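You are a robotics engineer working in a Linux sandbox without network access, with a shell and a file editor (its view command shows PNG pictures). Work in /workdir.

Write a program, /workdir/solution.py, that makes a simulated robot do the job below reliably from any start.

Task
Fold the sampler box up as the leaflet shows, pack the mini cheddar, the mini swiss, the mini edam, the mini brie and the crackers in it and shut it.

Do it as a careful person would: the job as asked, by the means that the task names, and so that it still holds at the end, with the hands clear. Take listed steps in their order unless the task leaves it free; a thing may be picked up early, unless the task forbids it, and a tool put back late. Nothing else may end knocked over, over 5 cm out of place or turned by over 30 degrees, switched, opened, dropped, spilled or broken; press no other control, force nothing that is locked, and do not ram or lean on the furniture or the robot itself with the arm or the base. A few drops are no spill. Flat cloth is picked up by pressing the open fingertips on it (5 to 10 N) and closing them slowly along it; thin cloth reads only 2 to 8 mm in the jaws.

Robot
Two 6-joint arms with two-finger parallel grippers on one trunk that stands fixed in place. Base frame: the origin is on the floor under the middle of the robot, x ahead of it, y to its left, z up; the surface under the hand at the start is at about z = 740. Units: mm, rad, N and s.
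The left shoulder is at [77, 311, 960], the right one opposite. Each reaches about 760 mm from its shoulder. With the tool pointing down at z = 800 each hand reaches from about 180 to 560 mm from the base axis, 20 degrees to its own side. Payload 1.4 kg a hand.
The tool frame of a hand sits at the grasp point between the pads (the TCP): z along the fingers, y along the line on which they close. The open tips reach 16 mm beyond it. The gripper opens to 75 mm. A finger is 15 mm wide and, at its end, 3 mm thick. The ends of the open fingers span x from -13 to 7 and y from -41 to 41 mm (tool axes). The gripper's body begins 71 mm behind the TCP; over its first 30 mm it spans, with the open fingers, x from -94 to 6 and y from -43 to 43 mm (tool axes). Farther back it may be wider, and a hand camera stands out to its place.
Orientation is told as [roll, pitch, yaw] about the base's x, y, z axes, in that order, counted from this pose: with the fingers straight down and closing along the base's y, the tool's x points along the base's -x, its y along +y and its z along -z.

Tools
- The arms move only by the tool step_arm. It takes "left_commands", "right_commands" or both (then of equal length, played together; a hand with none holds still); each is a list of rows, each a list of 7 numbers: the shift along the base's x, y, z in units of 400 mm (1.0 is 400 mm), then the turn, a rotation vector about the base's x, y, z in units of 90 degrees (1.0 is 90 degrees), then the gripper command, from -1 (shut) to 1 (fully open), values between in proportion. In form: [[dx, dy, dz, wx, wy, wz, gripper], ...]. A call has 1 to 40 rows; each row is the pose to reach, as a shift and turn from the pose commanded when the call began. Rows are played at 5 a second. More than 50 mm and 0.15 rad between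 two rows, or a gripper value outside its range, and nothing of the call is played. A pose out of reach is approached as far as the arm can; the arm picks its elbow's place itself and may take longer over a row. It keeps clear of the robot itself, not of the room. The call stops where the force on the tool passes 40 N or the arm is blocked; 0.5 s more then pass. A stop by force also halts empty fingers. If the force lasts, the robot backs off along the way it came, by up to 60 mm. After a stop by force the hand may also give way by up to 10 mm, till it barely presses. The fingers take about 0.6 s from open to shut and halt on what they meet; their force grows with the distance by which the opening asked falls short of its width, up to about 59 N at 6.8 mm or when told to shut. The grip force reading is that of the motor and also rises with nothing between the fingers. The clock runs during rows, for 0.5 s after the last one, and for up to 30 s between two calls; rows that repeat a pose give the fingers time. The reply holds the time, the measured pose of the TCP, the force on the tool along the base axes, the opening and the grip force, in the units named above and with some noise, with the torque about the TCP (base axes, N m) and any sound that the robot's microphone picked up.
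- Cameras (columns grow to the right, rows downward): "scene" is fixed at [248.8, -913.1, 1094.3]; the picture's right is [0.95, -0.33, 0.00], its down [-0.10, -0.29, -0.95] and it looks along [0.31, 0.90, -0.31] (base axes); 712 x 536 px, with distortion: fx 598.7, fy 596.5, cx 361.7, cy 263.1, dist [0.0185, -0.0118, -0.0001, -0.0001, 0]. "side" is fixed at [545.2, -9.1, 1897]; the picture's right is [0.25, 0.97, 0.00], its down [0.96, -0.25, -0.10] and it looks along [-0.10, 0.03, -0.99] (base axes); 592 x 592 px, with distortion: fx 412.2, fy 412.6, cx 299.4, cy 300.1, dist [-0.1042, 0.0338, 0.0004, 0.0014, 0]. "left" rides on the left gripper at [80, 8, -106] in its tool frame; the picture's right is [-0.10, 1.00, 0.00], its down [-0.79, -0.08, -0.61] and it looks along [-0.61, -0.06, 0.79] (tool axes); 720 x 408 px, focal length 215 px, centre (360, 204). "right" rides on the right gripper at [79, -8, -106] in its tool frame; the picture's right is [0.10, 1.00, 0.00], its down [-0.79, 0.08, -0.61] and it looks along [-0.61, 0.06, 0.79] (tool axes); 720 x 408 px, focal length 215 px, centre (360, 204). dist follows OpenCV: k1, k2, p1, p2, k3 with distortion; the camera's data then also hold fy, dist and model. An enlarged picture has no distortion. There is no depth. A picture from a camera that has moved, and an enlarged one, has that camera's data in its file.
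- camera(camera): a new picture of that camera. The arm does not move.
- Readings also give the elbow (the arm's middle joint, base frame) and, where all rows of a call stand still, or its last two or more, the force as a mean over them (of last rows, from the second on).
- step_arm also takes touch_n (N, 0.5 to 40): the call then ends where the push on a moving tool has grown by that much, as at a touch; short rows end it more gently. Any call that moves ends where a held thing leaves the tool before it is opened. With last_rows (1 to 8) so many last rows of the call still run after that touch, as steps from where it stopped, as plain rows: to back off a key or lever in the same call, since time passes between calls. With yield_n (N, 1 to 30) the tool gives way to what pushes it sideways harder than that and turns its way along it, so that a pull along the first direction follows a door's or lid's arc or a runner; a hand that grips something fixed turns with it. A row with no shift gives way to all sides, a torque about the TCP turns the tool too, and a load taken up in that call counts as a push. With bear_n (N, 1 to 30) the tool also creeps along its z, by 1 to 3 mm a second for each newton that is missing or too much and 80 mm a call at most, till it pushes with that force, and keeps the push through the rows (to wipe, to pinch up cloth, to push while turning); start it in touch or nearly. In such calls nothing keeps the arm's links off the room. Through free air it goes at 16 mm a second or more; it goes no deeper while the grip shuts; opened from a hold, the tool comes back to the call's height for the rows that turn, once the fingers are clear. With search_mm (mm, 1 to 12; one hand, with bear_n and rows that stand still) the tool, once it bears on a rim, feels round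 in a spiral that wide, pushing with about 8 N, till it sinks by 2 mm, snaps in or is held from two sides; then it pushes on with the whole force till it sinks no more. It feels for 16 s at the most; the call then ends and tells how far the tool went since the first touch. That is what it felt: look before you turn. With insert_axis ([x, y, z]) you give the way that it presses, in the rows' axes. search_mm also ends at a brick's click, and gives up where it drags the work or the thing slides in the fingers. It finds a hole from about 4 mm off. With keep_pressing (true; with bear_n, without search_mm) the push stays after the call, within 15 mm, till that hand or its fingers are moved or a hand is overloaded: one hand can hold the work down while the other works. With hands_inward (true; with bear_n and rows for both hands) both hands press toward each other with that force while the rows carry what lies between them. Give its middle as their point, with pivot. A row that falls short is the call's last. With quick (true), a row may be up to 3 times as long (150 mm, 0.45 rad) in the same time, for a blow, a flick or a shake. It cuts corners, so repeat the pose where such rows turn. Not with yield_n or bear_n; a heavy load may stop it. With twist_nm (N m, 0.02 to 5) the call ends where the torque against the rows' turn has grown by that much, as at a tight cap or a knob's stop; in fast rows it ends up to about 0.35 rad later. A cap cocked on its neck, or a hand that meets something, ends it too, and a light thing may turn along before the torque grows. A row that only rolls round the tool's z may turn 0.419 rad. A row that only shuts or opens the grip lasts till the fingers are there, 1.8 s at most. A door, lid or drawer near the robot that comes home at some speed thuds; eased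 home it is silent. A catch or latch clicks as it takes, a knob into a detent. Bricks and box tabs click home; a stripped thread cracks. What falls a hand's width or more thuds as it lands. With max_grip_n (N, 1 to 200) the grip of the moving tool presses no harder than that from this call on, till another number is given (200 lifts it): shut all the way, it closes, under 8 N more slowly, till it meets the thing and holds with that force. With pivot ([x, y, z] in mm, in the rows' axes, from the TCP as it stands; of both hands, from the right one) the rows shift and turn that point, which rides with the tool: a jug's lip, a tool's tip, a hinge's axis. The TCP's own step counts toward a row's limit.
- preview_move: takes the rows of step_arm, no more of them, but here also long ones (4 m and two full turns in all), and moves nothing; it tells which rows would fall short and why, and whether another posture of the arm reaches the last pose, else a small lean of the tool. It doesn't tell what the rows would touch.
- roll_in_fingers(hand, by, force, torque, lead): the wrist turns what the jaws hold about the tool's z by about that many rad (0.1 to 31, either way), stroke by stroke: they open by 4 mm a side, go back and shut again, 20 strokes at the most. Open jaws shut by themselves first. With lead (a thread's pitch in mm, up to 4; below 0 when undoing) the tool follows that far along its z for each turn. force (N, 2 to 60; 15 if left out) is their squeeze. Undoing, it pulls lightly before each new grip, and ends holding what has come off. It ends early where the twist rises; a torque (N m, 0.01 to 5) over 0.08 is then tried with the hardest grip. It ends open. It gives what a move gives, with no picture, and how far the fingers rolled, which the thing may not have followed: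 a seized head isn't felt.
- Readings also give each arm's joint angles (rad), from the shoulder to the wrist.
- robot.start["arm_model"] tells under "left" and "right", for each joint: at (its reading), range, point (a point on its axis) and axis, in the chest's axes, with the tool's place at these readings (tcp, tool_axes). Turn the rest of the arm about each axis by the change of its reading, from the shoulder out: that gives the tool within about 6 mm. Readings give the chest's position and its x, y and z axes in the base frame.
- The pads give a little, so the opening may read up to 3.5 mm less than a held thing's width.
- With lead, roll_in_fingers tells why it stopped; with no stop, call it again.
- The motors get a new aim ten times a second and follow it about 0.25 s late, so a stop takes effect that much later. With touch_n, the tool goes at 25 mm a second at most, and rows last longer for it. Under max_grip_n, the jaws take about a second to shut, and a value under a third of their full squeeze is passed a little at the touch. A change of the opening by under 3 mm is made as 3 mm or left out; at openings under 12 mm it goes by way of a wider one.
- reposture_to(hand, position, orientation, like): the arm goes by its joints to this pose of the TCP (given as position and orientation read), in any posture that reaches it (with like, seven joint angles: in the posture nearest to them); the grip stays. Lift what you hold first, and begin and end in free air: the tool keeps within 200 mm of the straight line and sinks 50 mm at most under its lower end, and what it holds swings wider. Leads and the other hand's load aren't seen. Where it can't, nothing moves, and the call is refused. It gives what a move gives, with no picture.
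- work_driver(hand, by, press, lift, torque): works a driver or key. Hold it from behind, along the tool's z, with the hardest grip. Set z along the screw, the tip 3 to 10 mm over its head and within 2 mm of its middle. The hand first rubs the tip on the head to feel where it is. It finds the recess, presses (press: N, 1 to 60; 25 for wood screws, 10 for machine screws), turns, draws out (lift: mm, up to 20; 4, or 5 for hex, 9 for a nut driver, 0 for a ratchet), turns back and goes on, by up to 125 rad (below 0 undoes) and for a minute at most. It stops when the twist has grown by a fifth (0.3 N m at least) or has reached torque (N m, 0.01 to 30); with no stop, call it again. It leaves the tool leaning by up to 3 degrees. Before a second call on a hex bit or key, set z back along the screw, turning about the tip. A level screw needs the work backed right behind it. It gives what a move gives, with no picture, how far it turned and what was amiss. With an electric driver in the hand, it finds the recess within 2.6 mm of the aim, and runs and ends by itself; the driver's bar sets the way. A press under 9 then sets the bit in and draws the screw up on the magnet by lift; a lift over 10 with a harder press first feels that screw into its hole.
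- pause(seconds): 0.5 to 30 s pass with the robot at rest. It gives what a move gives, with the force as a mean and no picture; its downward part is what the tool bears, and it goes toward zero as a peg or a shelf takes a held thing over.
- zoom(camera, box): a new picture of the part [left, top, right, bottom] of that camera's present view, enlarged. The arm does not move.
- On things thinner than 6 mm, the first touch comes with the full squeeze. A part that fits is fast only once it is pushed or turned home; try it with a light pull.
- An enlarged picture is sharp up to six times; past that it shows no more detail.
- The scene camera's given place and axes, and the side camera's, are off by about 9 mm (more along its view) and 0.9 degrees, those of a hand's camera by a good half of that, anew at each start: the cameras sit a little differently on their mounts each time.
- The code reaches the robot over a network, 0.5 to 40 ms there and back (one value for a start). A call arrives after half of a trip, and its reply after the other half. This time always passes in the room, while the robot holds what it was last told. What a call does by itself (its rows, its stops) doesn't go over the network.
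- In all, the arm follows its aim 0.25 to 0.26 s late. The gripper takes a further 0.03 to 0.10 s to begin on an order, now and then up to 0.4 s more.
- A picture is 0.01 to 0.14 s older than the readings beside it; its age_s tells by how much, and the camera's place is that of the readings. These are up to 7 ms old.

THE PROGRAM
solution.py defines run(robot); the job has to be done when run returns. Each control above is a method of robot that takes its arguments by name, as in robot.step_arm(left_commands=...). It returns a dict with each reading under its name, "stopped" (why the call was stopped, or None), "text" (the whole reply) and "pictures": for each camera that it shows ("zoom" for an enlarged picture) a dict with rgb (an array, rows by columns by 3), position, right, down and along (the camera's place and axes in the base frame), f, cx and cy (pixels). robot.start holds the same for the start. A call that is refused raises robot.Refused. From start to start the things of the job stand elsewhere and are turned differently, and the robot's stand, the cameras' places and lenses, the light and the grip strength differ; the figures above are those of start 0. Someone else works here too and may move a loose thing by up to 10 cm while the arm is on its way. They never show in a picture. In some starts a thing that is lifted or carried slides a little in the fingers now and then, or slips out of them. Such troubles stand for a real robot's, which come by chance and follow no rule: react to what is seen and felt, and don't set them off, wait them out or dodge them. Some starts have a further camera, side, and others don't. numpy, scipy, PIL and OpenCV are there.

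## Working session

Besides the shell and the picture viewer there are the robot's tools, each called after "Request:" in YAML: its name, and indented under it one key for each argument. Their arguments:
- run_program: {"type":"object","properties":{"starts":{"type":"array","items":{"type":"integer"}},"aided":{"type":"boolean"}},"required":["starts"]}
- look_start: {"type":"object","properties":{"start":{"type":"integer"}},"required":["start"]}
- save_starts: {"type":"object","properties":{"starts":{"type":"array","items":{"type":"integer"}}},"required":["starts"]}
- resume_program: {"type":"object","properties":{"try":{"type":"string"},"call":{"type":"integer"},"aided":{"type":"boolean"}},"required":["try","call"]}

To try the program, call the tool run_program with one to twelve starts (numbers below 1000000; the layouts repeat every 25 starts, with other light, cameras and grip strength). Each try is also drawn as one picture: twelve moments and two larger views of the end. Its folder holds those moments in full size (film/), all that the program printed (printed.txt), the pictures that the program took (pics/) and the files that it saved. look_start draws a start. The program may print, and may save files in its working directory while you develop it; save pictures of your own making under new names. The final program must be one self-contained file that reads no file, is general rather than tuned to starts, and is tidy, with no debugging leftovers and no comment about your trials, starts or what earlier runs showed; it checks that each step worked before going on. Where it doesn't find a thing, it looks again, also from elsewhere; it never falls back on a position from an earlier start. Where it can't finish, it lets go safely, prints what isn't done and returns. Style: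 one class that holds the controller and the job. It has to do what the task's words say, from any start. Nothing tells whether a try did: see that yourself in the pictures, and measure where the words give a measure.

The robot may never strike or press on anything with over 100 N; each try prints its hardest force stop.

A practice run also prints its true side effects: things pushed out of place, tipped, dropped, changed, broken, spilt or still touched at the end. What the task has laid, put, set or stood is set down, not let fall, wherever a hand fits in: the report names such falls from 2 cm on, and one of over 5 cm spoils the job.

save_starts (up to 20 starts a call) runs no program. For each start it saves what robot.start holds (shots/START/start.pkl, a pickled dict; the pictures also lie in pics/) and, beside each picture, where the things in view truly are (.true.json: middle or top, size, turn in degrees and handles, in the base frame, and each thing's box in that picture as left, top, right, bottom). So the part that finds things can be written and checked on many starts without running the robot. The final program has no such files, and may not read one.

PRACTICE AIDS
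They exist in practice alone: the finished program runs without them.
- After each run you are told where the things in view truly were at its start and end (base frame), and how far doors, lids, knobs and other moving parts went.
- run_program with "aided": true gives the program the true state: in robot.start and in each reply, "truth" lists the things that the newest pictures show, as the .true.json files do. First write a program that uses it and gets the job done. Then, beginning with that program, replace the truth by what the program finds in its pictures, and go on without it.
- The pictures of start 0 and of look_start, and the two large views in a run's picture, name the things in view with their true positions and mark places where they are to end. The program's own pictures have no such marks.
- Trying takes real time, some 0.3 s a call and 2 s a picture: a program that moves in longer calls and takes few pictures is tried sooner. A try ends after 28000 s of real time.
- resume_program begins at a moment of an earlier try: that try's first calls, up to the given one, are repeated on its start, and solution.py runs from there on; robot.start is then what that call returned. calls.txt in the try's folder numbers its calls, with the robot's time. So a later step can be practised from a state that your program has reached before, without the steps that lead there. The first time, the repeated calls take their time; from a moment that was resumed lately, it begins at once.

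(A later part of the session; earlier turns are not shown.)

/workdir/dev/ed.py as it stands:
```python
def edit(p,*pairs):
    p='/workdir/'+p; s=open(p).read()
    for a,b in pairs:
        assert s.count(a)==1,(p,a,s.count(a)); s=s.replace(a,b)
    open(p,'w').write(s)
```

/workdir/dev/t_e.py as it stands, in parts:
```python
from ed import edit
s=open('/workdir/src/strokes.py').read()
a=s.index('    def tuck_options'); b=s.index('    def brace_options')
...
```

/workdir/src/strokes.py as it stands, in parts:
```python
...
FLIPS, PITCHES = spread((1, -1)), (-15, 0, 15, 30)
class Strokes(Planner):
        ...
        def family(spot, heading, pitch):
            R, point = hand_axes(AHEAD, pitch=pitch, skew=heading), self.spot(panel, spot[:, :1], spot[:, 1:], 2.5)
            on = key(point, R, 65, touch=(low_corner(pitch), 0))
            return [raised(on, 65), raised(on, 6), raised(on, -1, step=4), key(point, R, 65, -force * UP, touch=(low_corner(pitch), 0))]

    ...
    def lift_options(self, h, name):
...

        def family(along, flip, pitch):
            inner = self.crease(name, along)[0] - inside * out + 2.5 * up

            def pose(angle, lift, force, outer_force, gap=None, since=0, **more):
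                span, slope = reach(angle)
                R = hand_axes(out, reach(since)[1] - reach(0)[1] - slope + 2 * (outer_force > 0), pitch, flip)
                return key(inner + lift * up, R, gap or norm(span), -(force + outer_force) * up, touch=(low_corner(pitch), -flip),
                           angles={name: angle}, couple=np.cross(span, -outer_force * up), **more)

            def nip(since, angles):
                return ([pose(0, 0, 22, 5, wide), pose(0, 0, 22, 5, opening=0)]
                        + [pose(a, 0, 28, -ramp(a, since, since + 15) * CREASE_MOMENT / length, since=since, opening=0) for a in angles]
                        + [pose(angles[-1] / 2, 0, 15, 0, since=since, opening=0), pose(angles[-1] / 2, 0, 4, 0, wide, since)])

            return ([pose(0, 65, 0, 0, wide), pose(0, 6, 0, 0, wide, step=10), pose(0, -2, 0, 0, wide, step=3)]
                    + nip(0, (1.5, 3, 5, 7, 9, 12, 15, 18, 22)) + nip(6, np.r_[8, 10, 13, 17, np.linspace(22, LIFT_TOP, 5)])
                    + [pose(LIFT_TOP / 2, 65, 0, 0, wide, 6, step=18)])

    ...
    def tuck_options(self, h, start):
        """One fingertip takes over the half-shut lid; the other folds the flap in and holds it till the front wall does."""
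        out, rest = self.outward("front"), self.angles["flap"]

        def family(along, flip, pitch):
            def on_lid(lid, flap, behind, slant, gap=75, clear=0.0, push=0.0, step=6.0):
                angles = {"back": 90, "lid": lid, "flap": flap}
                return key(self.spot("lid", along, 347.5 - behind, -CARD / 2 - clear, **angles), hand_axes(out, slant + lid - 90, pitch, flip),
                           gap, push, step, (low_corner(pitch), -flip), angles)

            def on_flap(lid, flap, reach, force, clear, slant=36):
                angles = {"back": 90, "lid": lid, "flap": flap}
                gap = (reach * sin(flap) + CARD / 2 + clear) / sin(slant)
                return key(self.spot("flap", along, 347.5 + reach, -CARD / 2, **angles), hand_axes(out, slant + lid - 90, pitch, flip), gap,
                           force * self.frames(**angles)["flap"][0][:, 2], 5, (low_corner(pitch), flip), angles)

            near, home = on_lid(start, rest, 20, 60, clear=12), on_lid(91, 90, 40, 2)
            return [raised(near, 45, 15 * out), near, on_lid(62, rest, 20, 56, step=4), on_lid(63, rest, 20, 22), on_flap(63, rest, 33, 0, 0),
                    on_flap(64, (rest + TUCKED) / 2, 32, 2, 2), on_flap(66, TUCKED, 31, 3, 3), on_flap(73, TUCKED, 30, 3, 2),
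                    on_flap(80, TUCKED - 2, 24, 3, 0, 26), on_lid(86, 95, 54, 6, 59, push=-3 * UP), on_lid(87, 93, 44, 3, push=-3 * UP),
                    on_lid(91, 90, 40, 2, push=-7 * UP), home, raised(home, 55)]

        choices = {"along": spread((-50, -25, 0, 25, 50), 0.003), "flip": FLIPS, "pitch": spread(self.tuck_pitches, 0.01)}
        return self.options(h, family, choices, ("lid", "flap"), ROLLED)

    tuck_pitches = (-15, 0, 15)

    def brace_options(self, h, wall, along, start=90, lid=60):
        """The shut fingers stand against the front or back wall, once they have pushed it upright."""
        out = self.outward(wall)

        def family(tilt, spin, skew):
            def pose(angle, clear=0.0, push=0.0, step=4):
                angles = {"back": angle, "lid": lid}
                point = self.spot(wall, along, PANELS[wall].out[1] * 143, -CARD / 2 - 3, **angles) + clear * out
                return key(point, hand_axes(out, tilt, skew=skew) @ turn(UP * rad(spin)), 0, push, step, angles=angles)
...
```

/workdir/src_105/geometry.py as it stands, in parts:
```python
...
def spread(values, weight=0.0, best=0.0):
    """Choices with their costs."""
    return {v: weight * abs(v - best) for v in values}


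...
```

```bash
cd /workdir; cat src/rig.py; cat src/sight.py; cat dev/t_p.py; cat dev/lab.py
```

```text
from vision import *


class Rig:
    def __init__(self, robot):
        self.robot, self.reply = robot, robot.start
        chest, models = np.array(robot.start["chest position"]), robot.start["arm_model"]
        self.nominal, self.arms = ({h: arm_from(models[h], chest) for h in HANDS} for _ in range(2))
        self.command = {h: self.read_joints(h) for h in HANDS}
        self.opening = {h: self.gap(h) for h in HANDS}
        self.pushes, self.trim, self.leads = ({h: np.zeros(6) for h in HANDS} for _ in range(3))
        self.bands, self.adrift = dict.fromkeys(HANDS, BAND), set()
        self.stands = {h: self.arms[h].stand for h in HANDS}
        self.cameras, self.mounts, self.gains = robot.start["pictures"], {}, {}
        for name, picture in self.cameras.items():
            R, t = camera_of(picture)
            p, tool = self.read_pose(name) if name in HANDS else (np.zeros(3), np.eye(3))
            self.mounts[name] = (tool.T @ R, tool.T @ (t - p))
        self.fixed = [name for name in self.cameras if name not in HANDS]
        self.place, self.angles = None, dict.fromkeys(CREASES, 0.0)
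        self.table, self.furniture, self.items, self.packed, self.close_views = None, [], {}, {}, []
        self.carrying, self.working, self.latched, self.clicked = None, HANDS[0], False, False
        self.tried, self.shunned, self.chance = {}, [], np.random.default_rng(0)

    # ---- readings

    def read_pose(self, h):
        return np.array(self.reply[h + "_position"]), Rotation.from_euler("xyz", self.reply[h + "_orientation"]).as_matrix() @ DOWN

    def read_joints(self, h):
        """The read joint angles, refined by the read tool pose."""
        (p, R), q = self.read_pose(h), np.array(self.reply[h + "_joint angles"])[JOINTS]
        here, axes_here, points, axes = forward(self.nominal[h], q)
        J = np.vstack([np.cross(axes, here - points).T, 130 * axes.T])
        return q + np.linalg.solve(J.T @ J + 150 ** 2 * np.eye(6), J.T @ np.r_[p - here, 130 * turn_of(R @ axes_here.T)])

    def joints(self, h):
        """The true joint angles: the read ones with their offsets, flex and play."""
        q = self.read_joints(h)
        lag = self.command[h] - q
        load = GAIN * (lag - np.clip(lag, -1.5 * BAND, 1.5 * BAND))
        return q + self.arms[h].offset + FLEX_PER_NM * (gravity_torque(self.arms[h], q) - load) - PLAY * np.tanh(2 * lag / BAND)

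    def pose(self, h):
        return forward(self.arms[h], self.joints(h))[:2]

    def gap(self, h):
        return self.reply[h + "_finger_gap"]

    def squeeze(self, h):
        return self.reply[h + "_finger_force"]

    def miss(self, h, k):
        p, R = self.pose(h)
        return p + R @ k.offset - k.tip

    def camera_pose(self, name):
        (p, tool), (R, t) = self.pose(name) if name in HANDS else (np.zeros(3), np.eye(3)), self.mounts[name]
        return tool @ R, p + tool @ t

    def look(self, name, points=None, margin=12):
        """A picture and its camera's pose; with points, an enlarged one that frames them."""
        pose = self.camera_pose(name)
        if points is None:
            picture = self.call("camera", camera=name)["pictures"][name]
        else:
            size = np.array(self.cameras[name]["rgb"].shape[1::-1], float)
            uv = project(self.cameras[name], pose, np.asarray(points))
            low, high = np.clip(uv.min(0) - margin, 0, size), np.clip(uv.max(0) + margin, 0, size)
            half = size * np.clip(((high - low) / size).max(), 1 / 6, 1) / 2
            centre = np.clip((low + high) / 2, half, size - half)
            picture = self.call("zoom", camera=name, box=[int(v) for v in np.r_[centre - half, centre + half]])["pictures"]["zoom"]
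        return {**picture, "rgb": (picture["rgb"] * self.gains.get(name, 1.0)).astype(np.float32)}, pose

    # ---- control

    def call(self, name, **arguments):
        try:
            reply = getattr(self.robot, name)(**arguments)
        except self.robot.Refused as refusal:
            raise Setback(str(refusal)) from refusal
        if "left_position" in reply:
            self.reply = reply
        self.clicked |= bool(re.search("heard.*click", reply["text"]))
        return reply

    def has_lost_load(self):
        if self.carrying and self.squeeze(self.working) < 1:
            self.call("pause", seconds=0.7)
        return bool(self.carrying) and self.squeeze(self.working) < 1

    def anchor(self, h, q):
        """After a stop the robot's commanded pose is known only roughly; this sets it afresh, to a posture."""
        p, R = forward(self.nominal[h], q)[:2]
        self.call("reposture_to", hand=h, position=p.tolist(), orientation=Rotation.from_matrix(R @ DOWN).as_euler("xyz").tolist(),
                  like=np.insert(q, 2, 0).tolist())
        self.command[h] = q
        self.adrift.discard(h)

    def commands_for(self, h, path, pushes=None):
        """Joint commands that lead the true joints along path against friction and give the pushes."""
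        arm, here = self.arms[h], self.joints(h)
        weight = gravity_torque(arm, path)
        leads = []
        for q in path:
            moving = np.abs(q - here) > rad(0.08)
            self.leads[h] = np.where(moving, np.sign(q - here), 0.7 * self.leads[h])
            here = np.where(moving, q, here)
            leads.append(self.leads[h])
        commands = (path - arm.offset - FLEX_PER_NM * weight + self.trim[h]
                    + np.array(leads) * (self.bands[h] + BAND_PER_NM * np.abs(weight) + PLAY)
                    + (0 if pushes is None else push_offsets(arm, path, pushes)))
        commands[:-1] += HURRY * np.diff(path, axis=0)
        return np.clip(commands, arm.range[:, 0] + 0.01, arm.range[:, 1] - 0.01)

    def learn(self, h, before, most=7.0, unloaded=False):
        """Take from the last move what the joints need beyond their friction, up to a force of most (N)."""
        arm, q = self.arms[h], self.read_joints(h)
        band = self.bands[h] + BAND_PER_NM * np.abs(gravity_torque(arm, q))
        stretch = 1 + GAIN * FLEX_PER_NM
        drive = self.command[h] - q - (push_offsets(arm, q, self.pushes[h]) + self.trim[h]) / stretch
        way = np.sign(self.leads[h]) * ((q - before) * self.leads[h] > rad(0.15))
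        surplus = np.where(way != 0, drive - way * band, drive - np.clip(drive, -band, band))
        if unloaded:
            self.bands[h] = np.clip(self.bands[h] + 0.15 * way * surplus, 0.5 * BAND, 2 * BAND)
        p, _, points, axes = forward(arm, q)
        limit = most * norm(np.cross(axes, p - points)) / 1000 / GAIN + rad(0.5)
        self.trim[h] = np.clip(self.trim[h] + 0.75 * stretch * surplus, -limit, limit)

    def play(self, plans, hold=0, **options):
        """Play {hand: (joint commands, openings)} in step, with hold more rows at the end."""
        count = max(len(q) for q, _ in plans.values())
        todo = {h: np.c_[q, np.broadcast_to(gaps, len(q))][np.minimum(np.arange(count + hold), len(q) - 1)]
                for h, (q, gaps) in plans.items()}
        for _ in range(30):
            todo, arguments = self.split_rows(todo), {}
            for h, rows in todo.items():
                (p0, R0), (p, R) = (forward(self.nominal[h], q)[:2] for q in (self.command[h], rows[:40, :6]))
                arguments[h + "_commands"] = np.c_[(p - p0) / 400, running_turns(R @ R0.T) / (np.pi / 2),
                                                   np.clip(rows[:40, 6] / 37.5 - 1, -1, 1)].tolist()
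            if "short" in self.call("preview_move", **arguments)["text"]:
                raise Setback("the arm has no room for its move")
            stopped, played = self.call("step_arm", **arguments, **options)["stopped"], len(p)
            if stopped:
                played = min(int(re.search(r"row (\d+)|$", stopped).group(1) or played), played) - 1
            for h, rows in todo.items():
                self.command[h], self.opening[h] = rows[max(played - 1, 0), :6], rows[max(played - 1, 0), 6]
                todo[h] = rows[played:]
            if stopped:
                # A stop cancels the lead of both hands. Card that slips from the fingers, or holds them up, is no reason to give up.
                wanted, self.command, self.adrift = self.command, {h: self.read_joints(h) for h in HANDS}, set(HANDS)
                blocked = "blocked" in stopped and played == len(p) - 1 and any(self.pushes[h].any() for h in todo)
                if not (blocked or "left the tool" in stopped) or self.has_lost_load():
                    self.pushes, self.trim = ({h: np.zeros(6) for h in HANDS} for _ in range(2))
                    raise Setback(stopped)
                for h in set(HANDS) - set(todo):
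                    if self.pushes[h].any():
                        self.play({h: (wanted[h][None], self.opening[h])}, 1)
                for h in todo if blocked else ():
                    todo[h], self.pushes[h] = todo[h][1:], np.zeros(6)
            if not any(map(len, todo.values())):
                return
        raise Setback("the arm keeps stopping")

    def split_rows(self, todo):
        table = {h: np.vstack([np.r_[self.command[h], self.opening[h]], rows]) for h, rows in todo.items()}
        parts = 1
        for h, rows in table.items():
            p, R = forward(self.arms[h], rows[:, :6])[:2]
            turns = norm(turn_of(R[1:] @ R[:-1].transpose(0, 2, 1)))
            parts = np.maximum(parts, np.ceil(np.maximum(norm(np.diff(p, axis=0)) / 45, turns / 0.14)))
        times = np.concatenate([i + np.arange(1, n + 1) / n for i, n in enumerate(parts)])
        return {h: np.array([np.interp(times, np.arange(len(rows)), c) for c in rows.T]).T for h, rows in table.items()}

    def joint_line(self, h, start, goal):
        p, R = forward(self.arms[h], np.linspace(start, goal, 9))[:2]
        span = max(norm(np.diff(p, axis=0)).max() / 32, norm(turn_of(R[1:] @ R[:-1].transpose(0, 2, 1))).max() / 0.125)
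        return np.linspace(start, goal, int(8 * span) + 2)[1:]

    def path_for(self, h, keys):
        """Joint angles, pushes and openings that lead from the present pose through the keys."""
        (p, R), gap, push = self.pose(h), self.opening[h], self.pushes[h]
        rows = []
        for k in keys:
            start, spin = p + R @ k.offset, turn_of(k.R @ R.T)
            count = int(max(1, norm(k.tip - start) / k.step, norm(spin) / 0.1, norm((k.push - push)[:3]) / 7) + 0.7)
            for u in np.arange(1, count + 1) / count:
                axes = turn(spin * u) @ R
                rows.append((start + (k.tip - start) * u - axes @ k.offset, axes, gap + (k.opening - gap) * u, push + (k.push - push) * u))
            p, R, gap, push = k.tip - k.R @ k.offset, k.R, k.opening, k.push
        p, R, gaps, pushes = map(np.array, zip(*rows))
        return inverse(self.arms[h], p, R)[0], pushes, gaps

    def follow(self, strokes, hold=0, every=0, unloaded=False, most=7.0, patience=0, **options):
        """Lead hands through their keys; with every, correct the lead after each so many rows and wait for a late hand."""
        paths = {h: self.path_for(h, keys) for h, keys in strokes.items()}
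        count = max(len(path[0]) for path in paths.values())
        for rows in np.array_split(np.arange(count), -(-count // every) if every else 1):
            for _ in range(1 + patience):
                plans, aims, before = {}, {}, {h: self.read_joints(h) for h in paths}
                for h, path in paths.items():
                    q, pushes, gaps = (part[np.minimum(rows, len(part) - 1)] for part in path)
                    plans[h], self.pushes[h] = (self.commands_for(h, q, pushes), gaps), pushes[-1]
                    aims[h] = forward(self.arms[h], q[-1])[0]
                self.play(plans, hold * (rows[-1] == count - 1), **options)
                for h in paths if every else ():
                    self.learn(h, before[h], most, unloaded)
                misses = np.array([self.pose(h)[0] - aims[h] for h in paths])
                # A hand that is held up would strike the table when it comes free.
                if norm(misses).max() < 4.5 or misses[:, 2].max() > 12:
                    break
                rows = rows[-1:]
            if patience and (norm(misses).max() > 20 or misses[:, 2].max() > 12):
                raise Setback("the hand is held off its way")

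    def settle(self, h, k, tolerance=1.0, tries=4, unloaded=True, most=7.0):
        """Take out what friction has left of the way to a key; a hand that has shot past it is sent only part of the way back."""
        miss = np.zeros(3)
        for _ in range(tries):
            before, miss = miss, self.miss(h, k)
            if norm(miss) < tolerance:
                break
            overshot = miss @ before < 0 and norm(miss) > 3
            self.follow({h: [raised(k, 0, 0.6 * overshot * miss, k.step)]}, 1, 8, unloaded, most)
from strokes import *


class Sight(Strokes):
    # ---- calibration

    def survey(self):
        """Find the blank, and from it the joints' offsets and the cameras' true places."""
        for _ in range(4):
            self.find_blank()
            before = self.sight_blank(self.fixed[-1])
            sightings = []
            for h in HANDS:
                for q in self.survey_postures(h):
                    with suppress(Setback):
                        self.travel(h, q, 75.0, 2)
                        sightings.append((h, self.joints(h) - self.arms[h].offset, self.sight_blank(h, close=False)))
                self.stand_by(h)
            after = self.sight_blank(self.fixed[-1])
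            origin = frame_at(self.place)[1]
            if before and after and norm((origin - before.t) @ before.R - (origin - after.t) @ after.R) < 2.5:
                if self.calibrate_arms([sighting for sighting in sightings if sighting[2]]):
                    break
        else:
            raise Setback("the cameras could not be calibrated")
        for name in self.fixed:
            fit = self.sight_blank(name)
            if fit:
                self.mounts[name] = (fit.R, fit.t)
        self.find_furniture()

    def find_blank(self):
        for h in HANDS:
            self.play({h: (self.commands_for(h, self.joint_line(h, self.joints(h), self.parked(h))), 75.0)}, 1)
        self.place, match = locate_blank([self.look(name) for name in self.fixed])
        if match < 0.5:
            self.place, match = locate_blank([self.look(name) for name in self.cameras])
        for name in self.cameras:
            self.gains[name] = self.gains.get(name, 1.0) * colour_gains(*self.look(name), self.place)
        self.find_furniture()

    def find_furniture(self):
        names = self.fixed if len(self.fixed) > 1 else self.cameras
        self.table, leaflet = locate_furniture([self.view(name) for name in names], self.place)
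        self.furniture = [] if leaflet is None else leaflet_blocks(leaflet)

    def survey_postures(self, h, count=7, n=3000):
        """Varied postures from which the hand's camera sees much of the blank."""
< truncated lines 273-368 >
...f norm(self.place - guess) < 20:
                break
        rolled = self.angles["top"] + self.angles["inner"] > 165
        self.latched = self.angles["front"] > 80 and (self.latched or self.clicked or rolled)
        if self.latched:
            self.angles.update(dict.fromkeys(("front", *EARS[:2]), 90.0), top=80.0, inner=100.0)
            self.angles.update({side: np.clip(self.angles[side], 86, 90) for side in SIDES})

    def outlooks(self):
        """More and more views of the table: first from where the cameras are, then from a hand that goes looking."""
        tray = self.spot("base", *np.array(list(product((-120, 120), (-120, 120), (0, 50)))).T[..., None])
        yield [self.view_of_goods(name, 1.0, points) for name in self.fixed for points in (None, tray)[:1 + bool(self.packed)]]
        yield [self.view_of_goods(h, 0.4) for h in HANDS]
        for h, bearing in product(HANDS, (-25, 50)):
            foot = self.arms[h].points[0]
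            heading = bearing * np.sign(foot[1])
            point = foot * LEVEL + 370 * turn(UP * rad(heading))[:, 0] + (TABLE + 215) * UP
            self.travel(h, inverse(self.arms[h], point, hand_axes(ACROSS, pitch=20, skew=heading))[0], 75.0, 1)
            yield [self.view_of_goods(name, 0.7) for name in (h, *self.fixed)]

    def find_goods(self):
        """Look till each item is clearly seen, or nothing speaks against its being where it was."""
        def is_sure(item):
            return item.score > (0 if item.name in self.items and norm(item.place - self.items[item.name].place) < 6 else 0.8)

        views, self.close_views = self.close_views, []
        for more in self.outlooks():
            views += more
            found = locate_items(views, self.items, self.packed, self.table)
            if len(found) == len(ITEMS) and all(name in self.packed or is_sure(item) for name, item in found.items()):
                break
        self.items = found
        self.packed = {name: seen_from(self.place, item.place) for name, item in found.items() if name in self.packed and self.is_inside(item.place)}
        self.stand_by()

    def note(self, name, place):
        """An item has been put to a place."""
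        self.items[name] = changed(self.items[name], place=place)
        if self.is_inside(place):
            self.packed[name] = seen_from(self.place, place)

    def confirm(self, h, tip, name=None):
        """See with a hand's own camera that its work is in place, and correct the arm's model by the little that it seems off."""
        if name:
            old, views = self.items[name], [self.view_of_goods(h)]
            near = fit_item(views, old, 0)
            pivot, shift, spin = frame_at(old.place)[1], (near.place - old.place) * LEVEL, (near.place - old.place) * UP
            if near.score < max(0.25, fit_shapes(views, name, old.place).score - 0.15) or norm(shift) > 14:
                self.close_views = views
                raise Moved(f"the {name} has moved")
        else:
            pivot, (shift, spin, match) = tip, fit_to_box(self.view(h), state_of(self.place, self.angles), tip, self.chance)
            if match < 0.15 or norm(shift) > 10:
                raise Moved("the box has moved")
            shift, spin = shift / 2, spin / 2
        back, (R, t) = turn(-spin), self.arms[h].stand
        self.arms[h].stand = (back @ R, back @ (t - shift - pivot) + pivot)
from lab import *
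for d in sorted(glob.glob('/workdir/runs/10[45]_start*')):
    L=open(d+'/log.txt').read().split('\n'); i=[k for k,l in enumerate(L) if re.match(r'@\d+ t=\d+ shut the lid',l)]
    if not i: continue
    c=offline(d+f'/state{L[i[0]].split()[0][1:]}.pkl'); c.angles['flap']=56; p=c.plan_shut()
    print(d[-12:],L[i[0]].split('lid')[1].split()[0],L[i[0]].split('|')[2],'->','%.1f'%p.score,' | '.join(fs(o) for o in p.strokes))
import os,sys
os.environ.setdefault('OMP_NUM_THREADS','1'); os.environ.setdefault('OPENBLAS_NUM_THREADS','1')
sys.path.insert(0,os.environ.get('SRC','/workdir/src'))
from job import *
import pickle,time,glob,traceback
cv2.setNumThreads(1)
np.set_printoptions(precision=1,suppress=True,linewidth=220)
TRUE={'front wall':'front','wall top':'top','inner wall':'inner','back wall':'back','lid':'lid','lid flap':'flap',
 'right side':'side+','left side':'side-','right front ear':'front ear+','left front ear':'front ear-','right back ear':'back ear+','left back ear':'back ear-','right lid wing':'wing+','left lid wing':'wing-'}
SH={n:n.replace('front ear','fe').replace('back ear','be').replace('side','s').replace('wing','w') for n in CREASES}
def fa(a): return ' '.join(f'{SH[n]}={v:.0f}' for n,v in a.items() if abs(v)>2.5)
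def fp(p): return f'({p[0]:.0f},{p[1]:.0f},{np.degrees(p[2])%360:.0f})'
def fs(o): return f"{o.hand[0]}{o.margin:.1f} "+','.join(f"{k[:3]}={np.round(v).astype(int)}".replace(' ','_') for k,v in o.pick.items())
def brief(t): return re.sub(r'stopped in |the |hand is |force on the tool passed its limit at | hand|arm was |[;(] ?(the readings|the comm|hand on).*','',t)[:60]
def slim(items): return {n:(i.place,int(i.height>23),i.score) for n,i in items.items()}
def fat(items): return {n:changed(SHAPES[n][v[1]],place=v[0],score=v[2]) if isinstance(v,tuple) else changed(SHAPES[n][0],place=v,score=1.) for n,v in items.items()}
class Lab(Job):
    aided=True; stop_after=None; rich=True
    def __init__(s,robot,state=None):
        s.clicked=s.latched=False; s.packed={}; s.seen=None; s.told={}; s.truth={}; s.calls=0; s.shots=[]; s.notes=[]; s.cpu=0
        if state:
            s.__dict__.update(pickle.load(open(state,'rb'))); s.robot=robot
            s.items={n:p if hasattr(p,'place') else changed(SHAPES[n][0],place=p,score=1.) for n,p in s.items.items()}
            if not hasattr(s,'close_views'): s.close_views=[]
            if 'left_position' in robot.start: s.reply=robot.start
        else: super().__init__(robot)
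    def log(s,*a):
        with open('log.txt','a') as f: print(*a,file=f)
    def call(s,name,**a):
        try: r=super().call(name,**a)
        finally: s.calls+=1
        for t in r.get('truth') or []: s.truth[t['name'].replace('sampler box ','')]=t
        for l in r['text'].split('\n'):
            if 'heard' in l: s.notes.append(f'[{s.calls} {l[:40]}]')
        if r.get('stopped'): s.notes.append(f"[{s.calls} STOP {brief(r['stopped'])}]")
        if name=='preview_move' and 'short' in r['text']: s.notes.append(f"[{s.calls} {r['text'][:170]}]")
        if name=='step_arm':
            with open('moves.pkl','ab') as f: pickle.dump(dict(n=s.calls,t=r['time_s'],place=s.place,**{h:dict(cmd=s.command[h].copy(),q=s.read_joints(h),F=np.array(r[h+'_contact_force']),T=np.array(r[h+'_torque']),pose=s.pose(h),grip=r[h+'_finger_force'],gap=s.gap(h),push=s.pushes[h].copy(),trim=s.trim[h].copy()) for h in HANDS}),f)
        return r
    def look(s,name,points=None,margin=12):
        pic,pose=super().look(name,points,margin)
        s.shots.append(dict(n=s.calls,cam=name,zoom=points is not None,pose=pose,gains=s.gains.get(name,1.),meta={k:v for k,v in pic.items() if k!='rgb'})); return pic,pose
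    def save(s):
        pickle.dump({k:v for k,v in s.__dict__.items() if k not in('robot','close_views','stop_after','rich','aided','around','watch','names','cams','chunk','span')},open(f'state{s.calls}.pkl','wb'))
    def mine(s,t):
        R,d,a=s.bias; return np.r_[R@np.array(t['centre'][:2])+d,rad(t['yaw'])+a]
    def true_state(s):
        T=s.truth; box=s.mine(T['sampler box']) if 'sampler box' in T else None
        return box,{TRUE[n]:t['now'] for n,t in T.items() if n in TRUE and 'now' in t},{n.split()[-1]:s.mine(t) for n,t in T.items() if n.split()[-1] in ITEMS and 'goal' not in n}
    def record(s,kind,**more):
        with open('obs.pkl','ab') as f: pickle.dump(dict(kind=kind,shots=s.shots,place=s.place,angles=dict(s.angles),items=slim(s.items),packed=dict(s.packed),truth=s.true_state() if s.truth else None,raw=s.truth,
            balls=[arm_balls(s.arms[h],s.joints(h)) for h in HANDS],hands=[hand_balls(*s.pose(h),s.gap(h)) for h in HANDS],table=s.table,furniture=s.furniture,**more),f)
    def survey(s):
        super().survey(); s.log('survey t=%.0f'%s.reply['time_s'],fp(s.place),'errors',len(s.errors),s.errors.max().round(1),'table',s.table[0,0])
        if s.truth:
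            T=s.truth['sampler box']; a=wrapped(s.place[2]-rad(T['yaw'])); R=turn(UP*a)[:2,:2]; s.bias=(R,s.place[:2]-R@np.array(T['centre'][:2]),a)
    def find_box(s):
        s.shots=[]; s.truth={}; guess=(s.place,dict(s.angles)); super().find_box()
        s.record('observe',guess=guess); moved=s.place-guess[0]; moved[2]=np.degrees(wrapped(moved[2]))
        news={n:v for n,v in s.angles.items() if abs(v-s.told.get(n,0))>4}; s.told.update(news); wrong=[]
        if s.truth:
            box,a,_=s.true_state(); mine={**s.angles,'inner':s.angles['inner']+s.angles['top']}
            if 'inner' in a: a['inner']=a['inner']+a['top'] if 'top' in a else mine['inner']
            wrong=[f'TRUE {SH[n]}={v:.0f}' for n,v in a.items() if n!='top' and abs(v-mine[n])>6]
            if box is not None and norm(box[:2]-s.place[:2])>3: wrong.append('TRUE '+fp(box))
        s.log('   ->',*([fp(s.place),'off',moved] if np.abs(moved).max()>2.5 else []),*[f'{SH[n]}={v:.0f}' for n,v in news.items()],*wrong,*s.notes); s.notes=[]
    def find_goods(s):
        s.shots=[]; s.truth={}; old=dict(s.items); super().find_goods(); out=[]
        s.record('goods',old=slim(old))
        if len(s.shots)>4: out.append(f'{len(s.shots)} views')
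        out+=[f'{n} lost' for n in ITEMS if n not in s.items]+[f'{n} off {norm((p.place-old[n].place)[:2]):.0f}' for n,p in s.items.items() if n in old and norm((p.place-old[n].place)[:2])>7]+[f'{n} on edge' for n,p in s.items.items() if p.height>23]
        if s.truth:
            for n,p in s.true_state()[2].items():
                k=len(ITEMS[n].turns); e=(s.items[n].place if n in s.items else p)-p; e[2]=np.degrees(wrapped(k*e[2])/k)
                if norm(e[:2])>6 or abs(e[2])>9: out.append(f'WRONG {n} {e}')
            out+=[f"{n} tilt {t['tilt']}" for n,t in s.truth.items() if t.get('tilt',0)>2.5 and n not in TRUE]
        if out: s.log('     goods:',*out)
    def confirm(s,h,tip,item=None):
        s.shots=[]; s.truth={}; p0,R0=s.pose(h); q=s.joints(h)
        try: super().confirm(h,tip,item)
        finally:
            p,R=s.pose(h); d=p+R@R0.T@(tip-p0)-tip; s.record('confirm',item=item,h=h,tip=tip,q=q,stand=s.stands[h],d=d,spin=turn_of(R@R0.T))
            if norm(d)>3.5: s.notes.append(f'[fix {h[0]} {d.round()}]'.replace('.',''))
    def follow(s,strokes,*a,**k):
        super().follow(strokes,*a,**k); h=next(iter(strokes))
        if sys._getframe(1).f_code.co_name=='grasp': s.notes.append(f"{s.opening[h]:.1f}/{s.gap(h):.1f}/{s.reply[h+'_finger_force']:.1f}")
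        if sys._getframe(1).f_code.co_name=='lift' and len(strokes[h])>5: s.notes.append(f'nip:{s.gap(h):.0f}')
    def approach(s,stroke):
        try: super().approach(stroke)
        finally:
            m=norm(s.miss(stroke.hand,stroke.keys[1]))
            if m>3: s.notes.append(f'[settle {m:.0f}]')
    def way_to(s,h,goal,gap):
        w=super().way_to(h,goal,gap)
        if s.tightest<-6: s.notes.append(f'[{s.calls} tight {h[0]} {s.tightest:.0f}]')
        return w
    def attempt(s,label,plan,action,*a,**k):
        s.log(f'@{s.mark} t={s.reply["time_s"]:.0f} {label} {plan.score:.1f}',' | '.join(fs(o) for o in plan.strokes))
        super().attempt(label,plan,action,*a,**k)
    def retreat(s):
        s.log('   SETBACK',s.calls,brief(str(sys.exc_info()[1])),'/'.join(f.name for f in traceback.extract_tb(sys.exc_info()[2]) if f.name not in('loop','work','advance','attempt')),*s.notes); s.notes=[]
        p,R=s.pose(s.working); pts=p+110*np.vstack([np.eye(3),-np.eye(3)])*[1,1,.6]
        if not isinstance(sys.exc_info()[1],Moved) and p[2]<TABLE+200: cv2.imwrite(f'sb{s.calls}.jpg',np.vstack([np.hstack([cv2.resize(s.look(n,None if n in HANDS else pts)[0]['rgb'],(600,400)) for n in row]) for row in (s.fixed,HANDS)]).clip(0,255).astype(np.uint8)[...,::-1])
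        super().retreat()
    def work(s):
        s.mark=s.calls; s.save()
        if s.stop_after and s.stop_after(s): return False
        return super().work()
    def go(s):
        try:
            if s.place is None: s.survey()
            s.loop()
        except Exception as e: s.log('END',traceback.format_exc()[-700:] if not isinstance(e,(Stuck,Setback)) else repr(e))
        s.log('end t=%.0f calls=%d cpu=%.0f mb=%.0f'%(s.reply['time_s'],s.calls,time.process_time(),__import__('resource').getrusage(0).ru_maxrss/1e3))
def resume(robot,cls=Lab):
    st=robot.start; S=os.getcwd().split('_')[-1]
    if 'arm_model' in st and st.get('time_s',1)<.01: return cls(robot)
    for f in sorted(glob.glob(f'/workdir/runs/*_{S}/state*.pkl'),key=os.path.getmtime)[::-1]:
        d=pickle.load(open(f,'rb')); r=d['reply']
        if 'mounts' in d and 'fixed' in d and isinstance(d['fixed'],list) and -.1<st['time_s']-r['time_s']<1.5 and ('left_position' not in st or np.abs(np.r_[r['left_position'],r['right_position']]-np.r_[st['left_position'],st['right_position']]).max()<1.5):
            return cls(robot,f)
    raise SystemExit('no state')
def offline(path,cls=Lab):
    class R: pass
    r=R(); r.start={}; return cls(r,path)
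def records(path):
    out=[]
    with open(path,'rb') as f:
        while True:
            try: out.append(pickle.load(f))
            except EOFError: return out
class Watch(Lab):
    """Pictures and truth after each follow() of the named methods."""
    watch=(); chunk=2; cams=('scene',); around=None; names=None
    def peek(s,tag,k=None,h=None):
        s.truth={}
        c=s.around(s) if s.around else s.spot('base',0,0); pts=c+s.span*np.vstack([np.eye(3),-np.eye(3)])*[1,1,.5]
        for name in s.cams: pic,_=s.look(name,pts); cv2.imwrite(f'w{s.calls:04d}_{name}.png',pic['rgb'][...,::-1])
        s.look('side',pts)
        box,a,_=s.true_state(); A=frame_at(s.place)[0]; m=s.miss(h,k)@A if k else ''
        d='' if box is None else np.r_[((box-s.place)*LEVEL)@A[:,:2],np.degrees(wrapped(box[2]-s.place[2]))]
        s.log('    ',s.calls,tag,fa({n:v for n,v in a.items() if s.names is None or n in s.names}),'box',d,'miss',m,'F',np.array(s.reply[h+'_contact_force'])@A,'gap %.1f/%.0f'%(s.gap(h),s.reply[h+'_finger_force']),*s.notes); s.notes=[]
    span=130
    def follow(s,strokes,hold=0,*a,**o):
        names=[f.name for f in traceback.extract_stack()]
        if names[-2] not in s.watch: return super().follow(strokes,hold,*a,**o)
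        n=max(map(len,strokes.values()))
        for i in range(0,n,s.chunk):
            part={h:k[i:i+s.chunk] or k[-1:] for h,k in strokes.items()}; h=next(iter(part))
            try: super().follow(part,hold*(i+s.chunk>=n),*a,**o)
            finally: s.peek('want '+fa({n:float(np.squeeze(v)) for n,v in part[h][-1].angles.items()})+' |',part[h][-1],h)
```

```bash
cd /workdir/dev; python - <<'E'
from ed import edit
edit('src/strokes.py',
("""        def family(along, flip, pitch):
            def on_lid(""","""        def family(along, flip, pitch, lean):
            def on_lid("""),
("def on_flap(lid, flap, reach, force, clear, slant=36):","def on_flap(lid, flap, reach, force, clear, slant=lean):"),
("""choices = {"along": spread((-50, -25, 0, 25, 50), 0.003), "flip": FLIPS, "pitch": spread(self.tuck_pitches, 0.01)}""",
 """choices = {"along": spread((-50, -25, 0, 25, 50), 0.003), "flip": FLIPS, "pitch": spread((-15, 0, 8, 15, 22), 0.02), "lean": {36: 0.0, 41: 0.3}}"""),
("""    tuck_pitches = (-15, 0, 15)

""",""))
E
time python t_p.py
```

```text
104_start251 3.5  l2.1 alo=50,fli=1,sla=36,pit=15  -> 3.4 r1.3 alo=-62,fli=-1,ske=0,lea=45,pit=0 | l2.7 til=38,spi=315,ske=0 | l2.1 alo=50,fli=1,pit=15,lea=36 | r2.5 til=38,spi=135,ske=0
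104_start255 3.2  l1.7 alo=-25,fli=1,sla=36,pit=0  -> 3.2 r1.7 alo=62,fli=-1,ske=0,lea=55,pit=20 | l2.5 til=38,spi=0,ske=0 | l1.7 alo=-25,fli=1,pit=0,lea=36 | r4.6 til=38,spi=180,ske=0
104_start256 3.2  l1.4 alo=50,fli=1,sla=36,pit=15  -> 3.1 r2.0 alo=-62,fli=-1,ske=0,lea=55,pit=20 | l5.1 til=48,spi=0,ske=0 | l1.4 alo=50,fli=1,pit=15,lea=36 | r3.3 til=38,spi=180,ske=0
104_start258 2.8  l1.2 alo=-50,fli=1,sla=36,pit=0  -> 2.8 r1.7 alo=62,fli=-1,ske=-20,lea=45,pit=0 | l3.5 til=38,spi=315,ske=0 | l1.2 alo=-50,fli=1,pit=0,lea=36 | r4.6 til=38,spi=180,ske=0
104_start259 2.7  l1.2 alo=25,fli=1,sla=36,pit=30  -> 2.3 r1.5 alo=62,fli=-1,ske=0,lea=45,pit=0 | l3.4 til=38,spi=315,ske=0 | l0.8 alo=-50,fli=1,pit=0,lea=36 | r4.6 til=38,spi=180,ske=0
104_start260 2.8  l1.0 alo=25,fli=1,sla=36,pit=30  -> 2.4 r1.8 alo=-62,fli=-1,ske=-20,lea=55,pit=0 | l5.0 til=48,spi=0,ske=0 | l1.3 alo=50,fli=1,pit=15,lea=36 | r3.0 til=38,spi=180,ske=0
105_start253 2.8  l1.1 alo=25,fli=1,sla=36,pit=30  -> 2.3 r1.5 alo=62,fli=-1,ske=0,lea=45,pit=20 | l3.5 til=38,spi=315,ske=0 | l0.7 alo=-50,fli=1,pit=0,lea=36 | r4.6 til=38,spi=180,ske=0
105_start261 3.5  l1.2 alo=-50,fli=1,sla=36,pit=0  -> 3.5 r1.4 alo=62,fli=-1,ske=0,lea=45,pit=20 | l3.3 til=38,spi=315,ske=0 | l1.2 alo=-50,fli=1,pit=0,lea=36 | r4.6 til=38,spi=180,ske=0
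105_start262 2.7  l0.9 alo=25,fli=1,sla=36,pit=30  -> 1.9 r1.7 alo=62,fli=-1,ske=-20,lea=45,pit=0 | l3.5 til=38,spi=315,ske=0 | l0.7 alo=-50,fli=1,pit=0,lea=36 | r4.6 til=38,spi=180,ske=0
105_start263 3.2  l1.4 alo=50,fli=1,sla=36,pit=15  -> 3.1 r2.0 alo=-62,fli=-1,ske=0,lea=55,pit=20 | l4.6 til=38,spi=315,ske=0 | l1.4 alo=50,fli=1,pit=15,lea=36 | r3.4 til=38,spi=180,ske=0
105_start265 3.3  l1.5 alo=50,fli=1,sla=36,pit=30  -> 3.0 r1.4 alo=-62,fli=-1,ske=0,lea=55,pit=0 | l1.6 til=38,spi=0,ske=0 | l2.1 alo=50,fli=1,pit=22,lea=36 | r3.1 til=38,spi=225,ske=0
105_start266 3.5  l1.1 alo=-50,fli=1,sla=36,pit=0  -> 3.5 r1.5 alo=62,fli=-1,ske=0,lea=45,pit=20 | l3.1 til=38,spi=315,ske=0 | l1.1 alo=-50,fli=1,pit=0,lea=36 | r4.6 til=38,spi=180,ske=0
105_start267 2.3  r1.2 alo=-25,fli=-1,sla=36,pit=30  -> 2.2 l2.0 alo=62,fli=1,ske=0,lea=55,pit=20 | r4.7 til=48,spi=180,ske=0 | r0.8 alo=-50,fli=-1,pit=22,lea=36 | l4.4 til=38,spi=315,ske=0
105_start268 2.5  l1.0 alo=50,fli=1,sla=36,pit=30  -> 2.5 r2.0 alo=-62,fli=-1,ske=0,lea=55,pit=20 | l4.9 til=48,spi=315,ske=0 | l1.7 alo=50,fli=1,pit=22,lea=36 | r4.1 til=38,spi=180,ske=0
105_start270 3.4  l1.2 alo=-50,fli=1,sla=36,pit=0  -> 3.0 r1.9 alo=-62,fli=-1,ske=0,lea=55,pit=20 | l4.6 til=38,spi=315,ske=0 | l1.4 alo=50,fli=1,pit=15,lea=36 | r3.3 til=38,spi=180,ske=0
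105_start273 3.0  l0.9 alo=-25,fli=1,sla=36,pit=0  -> 3.0 r1.8 alo=62,fli=-1,ske=0,lea=55,pit=20 | l3.2 til=38,spi=0,ske=0 | l0.9 alo=-25,fli=1,pit=0,lea=36 | r4.6 til=38,spi=180,ske=0
real	0m3.155s
user	0m2.995s
sys	0m0.075s
```

```bash
cd /workdir; cat src/planner.py; cat dev/why.py | head -40
```

```text
from rig import *


class Planner(Rig):
    # ---- planning

    def frames(self, **angles):
        return panel_frames(self.place, {**self.angles, **angles})

    def spot(self, name, x, y, z=0.0, **angles):
        R, t = self.frames(**angles)[name]
        return t + apply(R, vec(x, y, z))

    def outward(self, name):
        """The way out from a panel's crease when it lies flat."""
        return frame_at(self.place)[0] @ PANELS[name].out

    def obstacles(self, but=None, margin=1.0):
        buts = (but, self.carrying and self.carrying.name)
        return self.furniture + [block for name, item in self.items.items() if name not in buts for block in item_blocks(item, margin)]

    def is_inside(self, place):
        return self.latched and np.abs(seen_from(self.place, place)[:2]).max() < 95

    def options(self, h, family, choices, touched=(), pressed=(), blocks=None, keep=40, leeway=7, need=4):
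        """The best strokes of a family, over all combinations of its choices ({name: {value: cost}}).

        The fingertips may meet the touched panels, and the whole hand the pressed ones."""
        index = np.indices([len(values) for values in choices.values()]).reshape(len(choices), -1)
        if not index.size:
            return []
        picks = {name: np.reshape(list(values), (len(values), -1))[i].astype(float) for (name, values), i in zip(choices.items(), index)}
        costs = sum(np.array(list(values.values()))[i] for values, i in zip(choices.values(), index))
        for old in self.shunned:
            if old.hand == h and old.pick.keys() == picks.keys():
                costs = costs + 1.5 * np.mean([(values == old.pick[name]).all(1) for name, values in picks.items()], 0) ** 2
        keys, arm = family(**picks), self.arms[h]

        def gathered(name, *shape):
            return np.stack([np.broadcast_to(getattr(k, name), (len(costs), *shape)) for k in keys], 1)

        R, gap = gathered("R", 3, 3), gathered("gap", 1)
        p = gathered("tip", 3) - apply(R, gathered("offset", 3))
        q, room = inverse(arm, p, R)
        leads = push_offsets(arm, q, gathered("push", 6))
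        sent, costs = q + leads - arm.offset, costs + 2 * np.abs(leads).max((1, 2))
        smooth = np.abs(np.diff(q, axis=1)).max((1, 2)) < 1
        margin = np.where(smooth, np.minimum(room, joint_room(arm, sent) + 0.05).min(1) / 0.12, -1)
        live = np.flatnonzero(margin > 0)
        live = live[np.argsort(costs[live] - merit(margin[live]))][:6 * keep]
        if not len(live):
            return []
        room = np.minimum(*(chest_room(arm_balls(self.nominal[h], c[live])).min(1) for c in (sent, q - arm.offset))) * need / 22
        blocks = self.obstacles() if blocks is None else blocks
        for i, k in enumerate(keys):
            centres, radii = hand_balls(p[live, i], R[live, i], gap[live, i])
            room = np.minimum(room, (centres[..., 2] - radii - TABLE)[:, ~IS_TIP].min(1))
            low, high = centres.min(0) - radii[:, None] - 10, centres.max(0) + radii[:, None] + 10
            panels = [(panel_block(name, frame), name in touched)
                      for name, frame in self.frames(**key_row(k, live).angles).items() if name not in pressed]
            for block, touch in panels + [(block, False) for block in blocks]:
                middle, size = np.atleast_2d(block[1]), np.abs(block[0]) @ block[2]
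                near = ((low < (middle + size).max(0)) & (high > (middle - size).min(0))).all(1) & ~(IS_TIP & touch)
                if near.any():
                    room = np.minimum(room, block_room(block, centres[:, near], radii[near]).min(1) + leeway * touch)
        margin[live] = np.minimum(margin[live], room / need)
        return [SimpleNamespace(hand=h, keys=[key_row(k, i) for k in keys], q=q[i], sent=sent[i], margin=margin[i], cost=costs[i],
                                pick={name: values[i].squeeze()[()] for name, values in picks.items()})
                for i in live[np.argsort(costs[live] - merit(margin[live]))][:keep] if margin[i] > 0]

    def swept(self, keys):
        """Blocks that fill the room which the panels pass through during a stroke."""
        last, blocks = self.frames(), []
        for k in keys:
            for name, frame in self.frames(**k.angles).items():
                if np.abs(frame[0] - last[name][0]).max() > 0.15:
                    R, middle, half = panel_block(name, frame)
                    blocks.append((R, middle, half + 4))
                    last[name] = frame
        return blocks

    def best_pair(self, movers, holders, cost=None, during=slice(None), held=-1):
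        """The stroke and the other hand's hold that go best together."""
        best = plan_of()
        if not movers or not holders:
            return best
        models = {"q": self.arms, "sent": self.nominal}
        balls = {name: arm_balls(arms[holders[0].hand], np.array([getattr(o, name)[held] for o in holders])) for name, arms in models.items()}
        for mover in movers:
            margin = np.minimum(mover.margin, [o.margin for o in holders])
            costs = mover.cost + np.array([o.cost + (cost(mover, o) if cost else 0) for o in holders])
            live = np.flatnonzero(merit(margin) - costs > best.score)
            if len(live):
                for name, spare in (("q", 0), ("sent", 25)):
                    q, (centres, radii) = getattr(mover, name)[during], balls[name]
                    some = q[np.linspace(0, len(q) - 1, 5).astype(int)]
                    room = apart(arm_balls(models[name][mover.hand], some), (centres[live, None], radii)).min(1)
                    margin[live] = np.minimum(margin[live], (room - spare) / 22)
                i = live[(merit(margin) - costs)[live].argmax()]
                best = best_plan([best, plan_of([mover, holders[i]], margin[i], costs[i])])
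        return best

    def transit_room(self, h, q, gap):
        """Free room of postures (..., 6) from the table, the box, other things, the chest and the other arm."""
        arm, other = self.arms[h], OTHER[h]
        links, (p, R) = arm_balls(arm, q), forward(arm, q)[:2]
        centres, radii = hand_balls(p, R, gap)
        centres, radii = np.concatenate([centres, links[0][..., 3:13, :]], -2), np.r_[radii, links[1][3:13] - 12]
        if self.carrying:
            load = p[..., None, :] + self.carrying.corners @ np.swapaxes(R, -1, -2)
            centres, radii = np.concatenate([centres, load], -2), np.r_[radii, np.full(load.shape[-2], 3)]
        room = np.minimum((centres[..., 2] - radii).min(-1) - TABLE - 10, chest_room(links) + 18)
        for posture, spare in ((self.joints(other), 0), (self.command[other] + self.arms[other].offset, 25)):
            room = np.minimum(room, apart(links, arm_balls(self.arms[other], posture)) - spare)
        for block in self.obstacles() + [panel_block(name, frame) for name, frame in self.frames().items()]:
            low = (centres[..., 2] - radii).min(-1) < block[1][2] + np.abs(block[0][2]) @ block[2] + 25
            room[low] = np.minimum(room[low], block_room(block, centres[low], radii).min(-1))
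        return room

    def way_to(self, h, goal, gap):
        """Joint angles that lead to a posture through free air, round about where the straight way is too tight."""
        start, limits = self.joints(h), self.arms[h].range
        u = np.linspace(0, 1, 12)[:, None]
        ends = self.transit_room(h, np.array([start, goal]), gap)
        need = np.minimum(25, np.minimum(ends[0] - 3 + np.linspace(0, 120, 24), ends[1] - 3 + np.linspace(120, 0, 24)))
        best = (-np.inf, None)
        for scatter in (0, 0.15, 0.3, 0.5, 0.8):
            count = 40 if scatter else 1
            drift = self.chance.normal(0, scatter, (count, 6)) + scatter * np.array([0, -0.8, 0.5, 0, 0, 0])
            vias = np.clip(start + self.chance.uniform(0.2, 0.8, (count, 1)) * (goal - start) + drift, limits[:, 0] + 0.1, limits[:, 1] - 0.1)
            ways = np.concatenate([start + u * (vias[:, None] - start), vias[:, None] + u * (goal - vias[:, None])], 1)
            score = np.minimum((self.transit_room(h, ways, gap) - need).min(1), 0) - norm(drift)
            best = max(best, (score.max(), vias[score.argmax()]), key=lambda b: b[0])
            if best[0] > -2.5:
                break
        self.tightest = best[0]
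        return np.vstack([self.joint_line(h, start, best[1]), self.joint_line(h, best[1], goal)])

    def low_way_to(self, h, goal, gap):
        """Joint angles that carry an item to a posture as low as the things in between allow, so that it could not fall far."""
        arm, start = self.arms[h], self.joints(h)
        index, heights = np.arange(4 + int(1.5 * len(self.joint_line(h, start, goal)))), np.arange(45, 300, 15)
        u = index[:, None] / index[-1]
        p, R = forward(arm, start + u * (goal - start))[:2]
        best = (np.inf, None)
        for bulge in (0, 50, 100, 150):
            ground = (p + bulge * np.sin(np.pi * u) * unit((p - arm.points[0]) * LEVEL)) * LEVEL
            q = inverse(arm, ground + (TABLE + heights[:, None, None]) * UP, R)[0].clip(*(arm.range + [0.08, -0.08]).T)
            free = self.transit_room(h, q, gap) > 12
            levels = (free.argmax(0) - 2 * np.maximum(np.abs(index - index[:, None]) - 1, 0)).max(1)
            if free[levels, index].all() and np.abs(np.diff(q[levels, index], axis=0)).max() < 0.4:
                best = min(best, (levels.mean() + bulge / 100, q[levels, index]), key=lambda b: b[0])
        if best[1] is None:
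            return self.way_to(h, goal, gap)
        return np.vstack([self.joint_line(h, start, best[1][0]), best[1][1:], self.joint_line(h, best[1][-1], goal)])

    def travel(self, h, goal, gap=None, hold=0):
        gap, self.arms[h].stand = self.opening[h] if gap is None else gap, self.stands[h]
        path = (self.low_way_to if self.carrying else self.way_to)(h, goal, max(gap, self.opening[h]))
        self.pushes[h], self.trim[h] = np.zeros(6), np.zeros(6)
        self.play({h: (self.commands_for(h, path), gap)}, hold)
        if hold:
            self.learn(h, self.read_joints(h) - (goal - path[-min(len(path), 4)]), unloaded=True)

    def parked(self, h):
        """A posture beside the work, from which the hand's camera sees it and which hides it from no other."""
        side = np.sign(self.arms[h].points[0][1])
        return inverse(self.nominal[h], vec(280, 390 * side, TABLE + 280), hand_axes(ACROSS, 7 * side, 33, skew=-18 * side))[0]

    def is_parked(self, h, slack=0.08):
        return np.abs(self.joints(h) - self.parked(h)).max() < slack

    def stand_by(self, *hands):
        for h in hands or HANDS:
            if not self.is_parked(h):
                self.travel(h, self.parked(h), hold=1)
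            if h in self.adrift and not hands:
                self.anchor(h, self.command[h])

    def escape(self, h):
        """Where no planned way is accepted: go up as far as the arm will, and on by a way of the robot's own."""
        rise = min(TABLE + 220 - self.read_pose(h)[0][2], 160)
        if rise > 0:
            self.call("step_arm", **{h + "_commands": [[0, 0, rise * u / 400, 0, 0, 0, self.opening[h] / 37.5 - 1] for u in np.linspace(0.1, 1, 10)]})
        self.command[h], self.pushes[h], self.trim[h] = self.read_joints(h), np.zeros(6), np.zeros(6)
        self.anchor(h, self.parked(h))

    def withdraw(self, h, *shifts, gap=None):
        """Take the push off a hand and move it straight by the shifts."""
        p, R = self.pose(h)
        self.trim[h] = np.zeros(6)
        here = key(p + R[:, 2] * TIP, R, self.opening[h], step=14)
        opened = changed(here, opening=here.gap if gap is None else gap)
        self.follow({h: [here]}, 1)
        self.follow({h: [opened] * (1 if gap is None else 3) + [raised(opened, 0, shift) for shift in np.cumsum(shifts, 0)]})
from f2 import *
def why(c,fn,n=2):
    def options(h,family,choices,touched=(),pressed=(),blocks=None,keep=40):
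        index=np.indices([len(v) for v in choices.values()]).reshape(len(choices),-1)
        if not index.size: print('   no choices'); return []
        picks={name:np.reshape(list(v),(len(v),-1))[i].astype(float) for (name,v),i in zip(choices.items(),index)}
        keys=family(**picks); arm=c.arms[h]; N=index.shape[1]
        g=lambda name,*sh: np.stack([np.broadcast_to(getattr(k,name),(N,*sh)) for k in keys],1)
        R,gap=g('R',3,3),g('gap',1); p=g('tip',3)-apply(R,g('offset',3)); q,room=inverse(arm,p,R); sent=q+push_offsets(arm,q,g('push',6)); M={}
        ch=chest_room(arm_balls(arm,sent))
        for i,k in enumerate(keys):
            M[f'ik{i}']=room[:,i]/.12; M[f'sent{i}']=(joint_room(arm,sent[:,i])+.05)/.12; M[f'chest{i}']=ch[:,i]/22
            C,r=hand_balls(p[:,i],R[:,i],gap[:,i]); M[f'table{i}']=(C[...,2]-r-TABLE)[:,~IS_TIP].min(1)/4
            for name,f in c.frames(**k.angles).items():
                if name not in pressed:
                    d=block_room(panel_block(name,f),C,r); M[f'{name}@{i}']=(d[:,~IS_TIP].min(1)+7 if name in touched else d.min(1))/4
            for j,b in enumerate(c.obstacles() if blocks is None else blocks): M[f'block{j}@{i}']=block_room(b,C,r).min(1)/4
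        names=list(M); A=np.array([M[k] for k in names]); m=A.min(0)
        for i in np.argsort(-m)[:n]:
            print('   ',h,*[f'{k}={np.round(v[i]).astype(int).squeeze()}' for k,v in picks.items()],'|',*[f'{names[j]}:{A[j,i]:.1f}' for j in np.argsort(A[:,i])[:4]])
        return []
    c.options=options; fn(c); del c.options
if __name__=='__main__':
  c=offline()
  for e,h in (('front ear+','left'),('front ear-','left'),('back ear+','right'),('back ear-','right')):
    for x in (385,410,435):
        print(e,x); why(c.supposing(place=np.array([x,-20,np.pi]),angles={**Z,**EE}),lambda c:c.ear_options(h,e,175))
```

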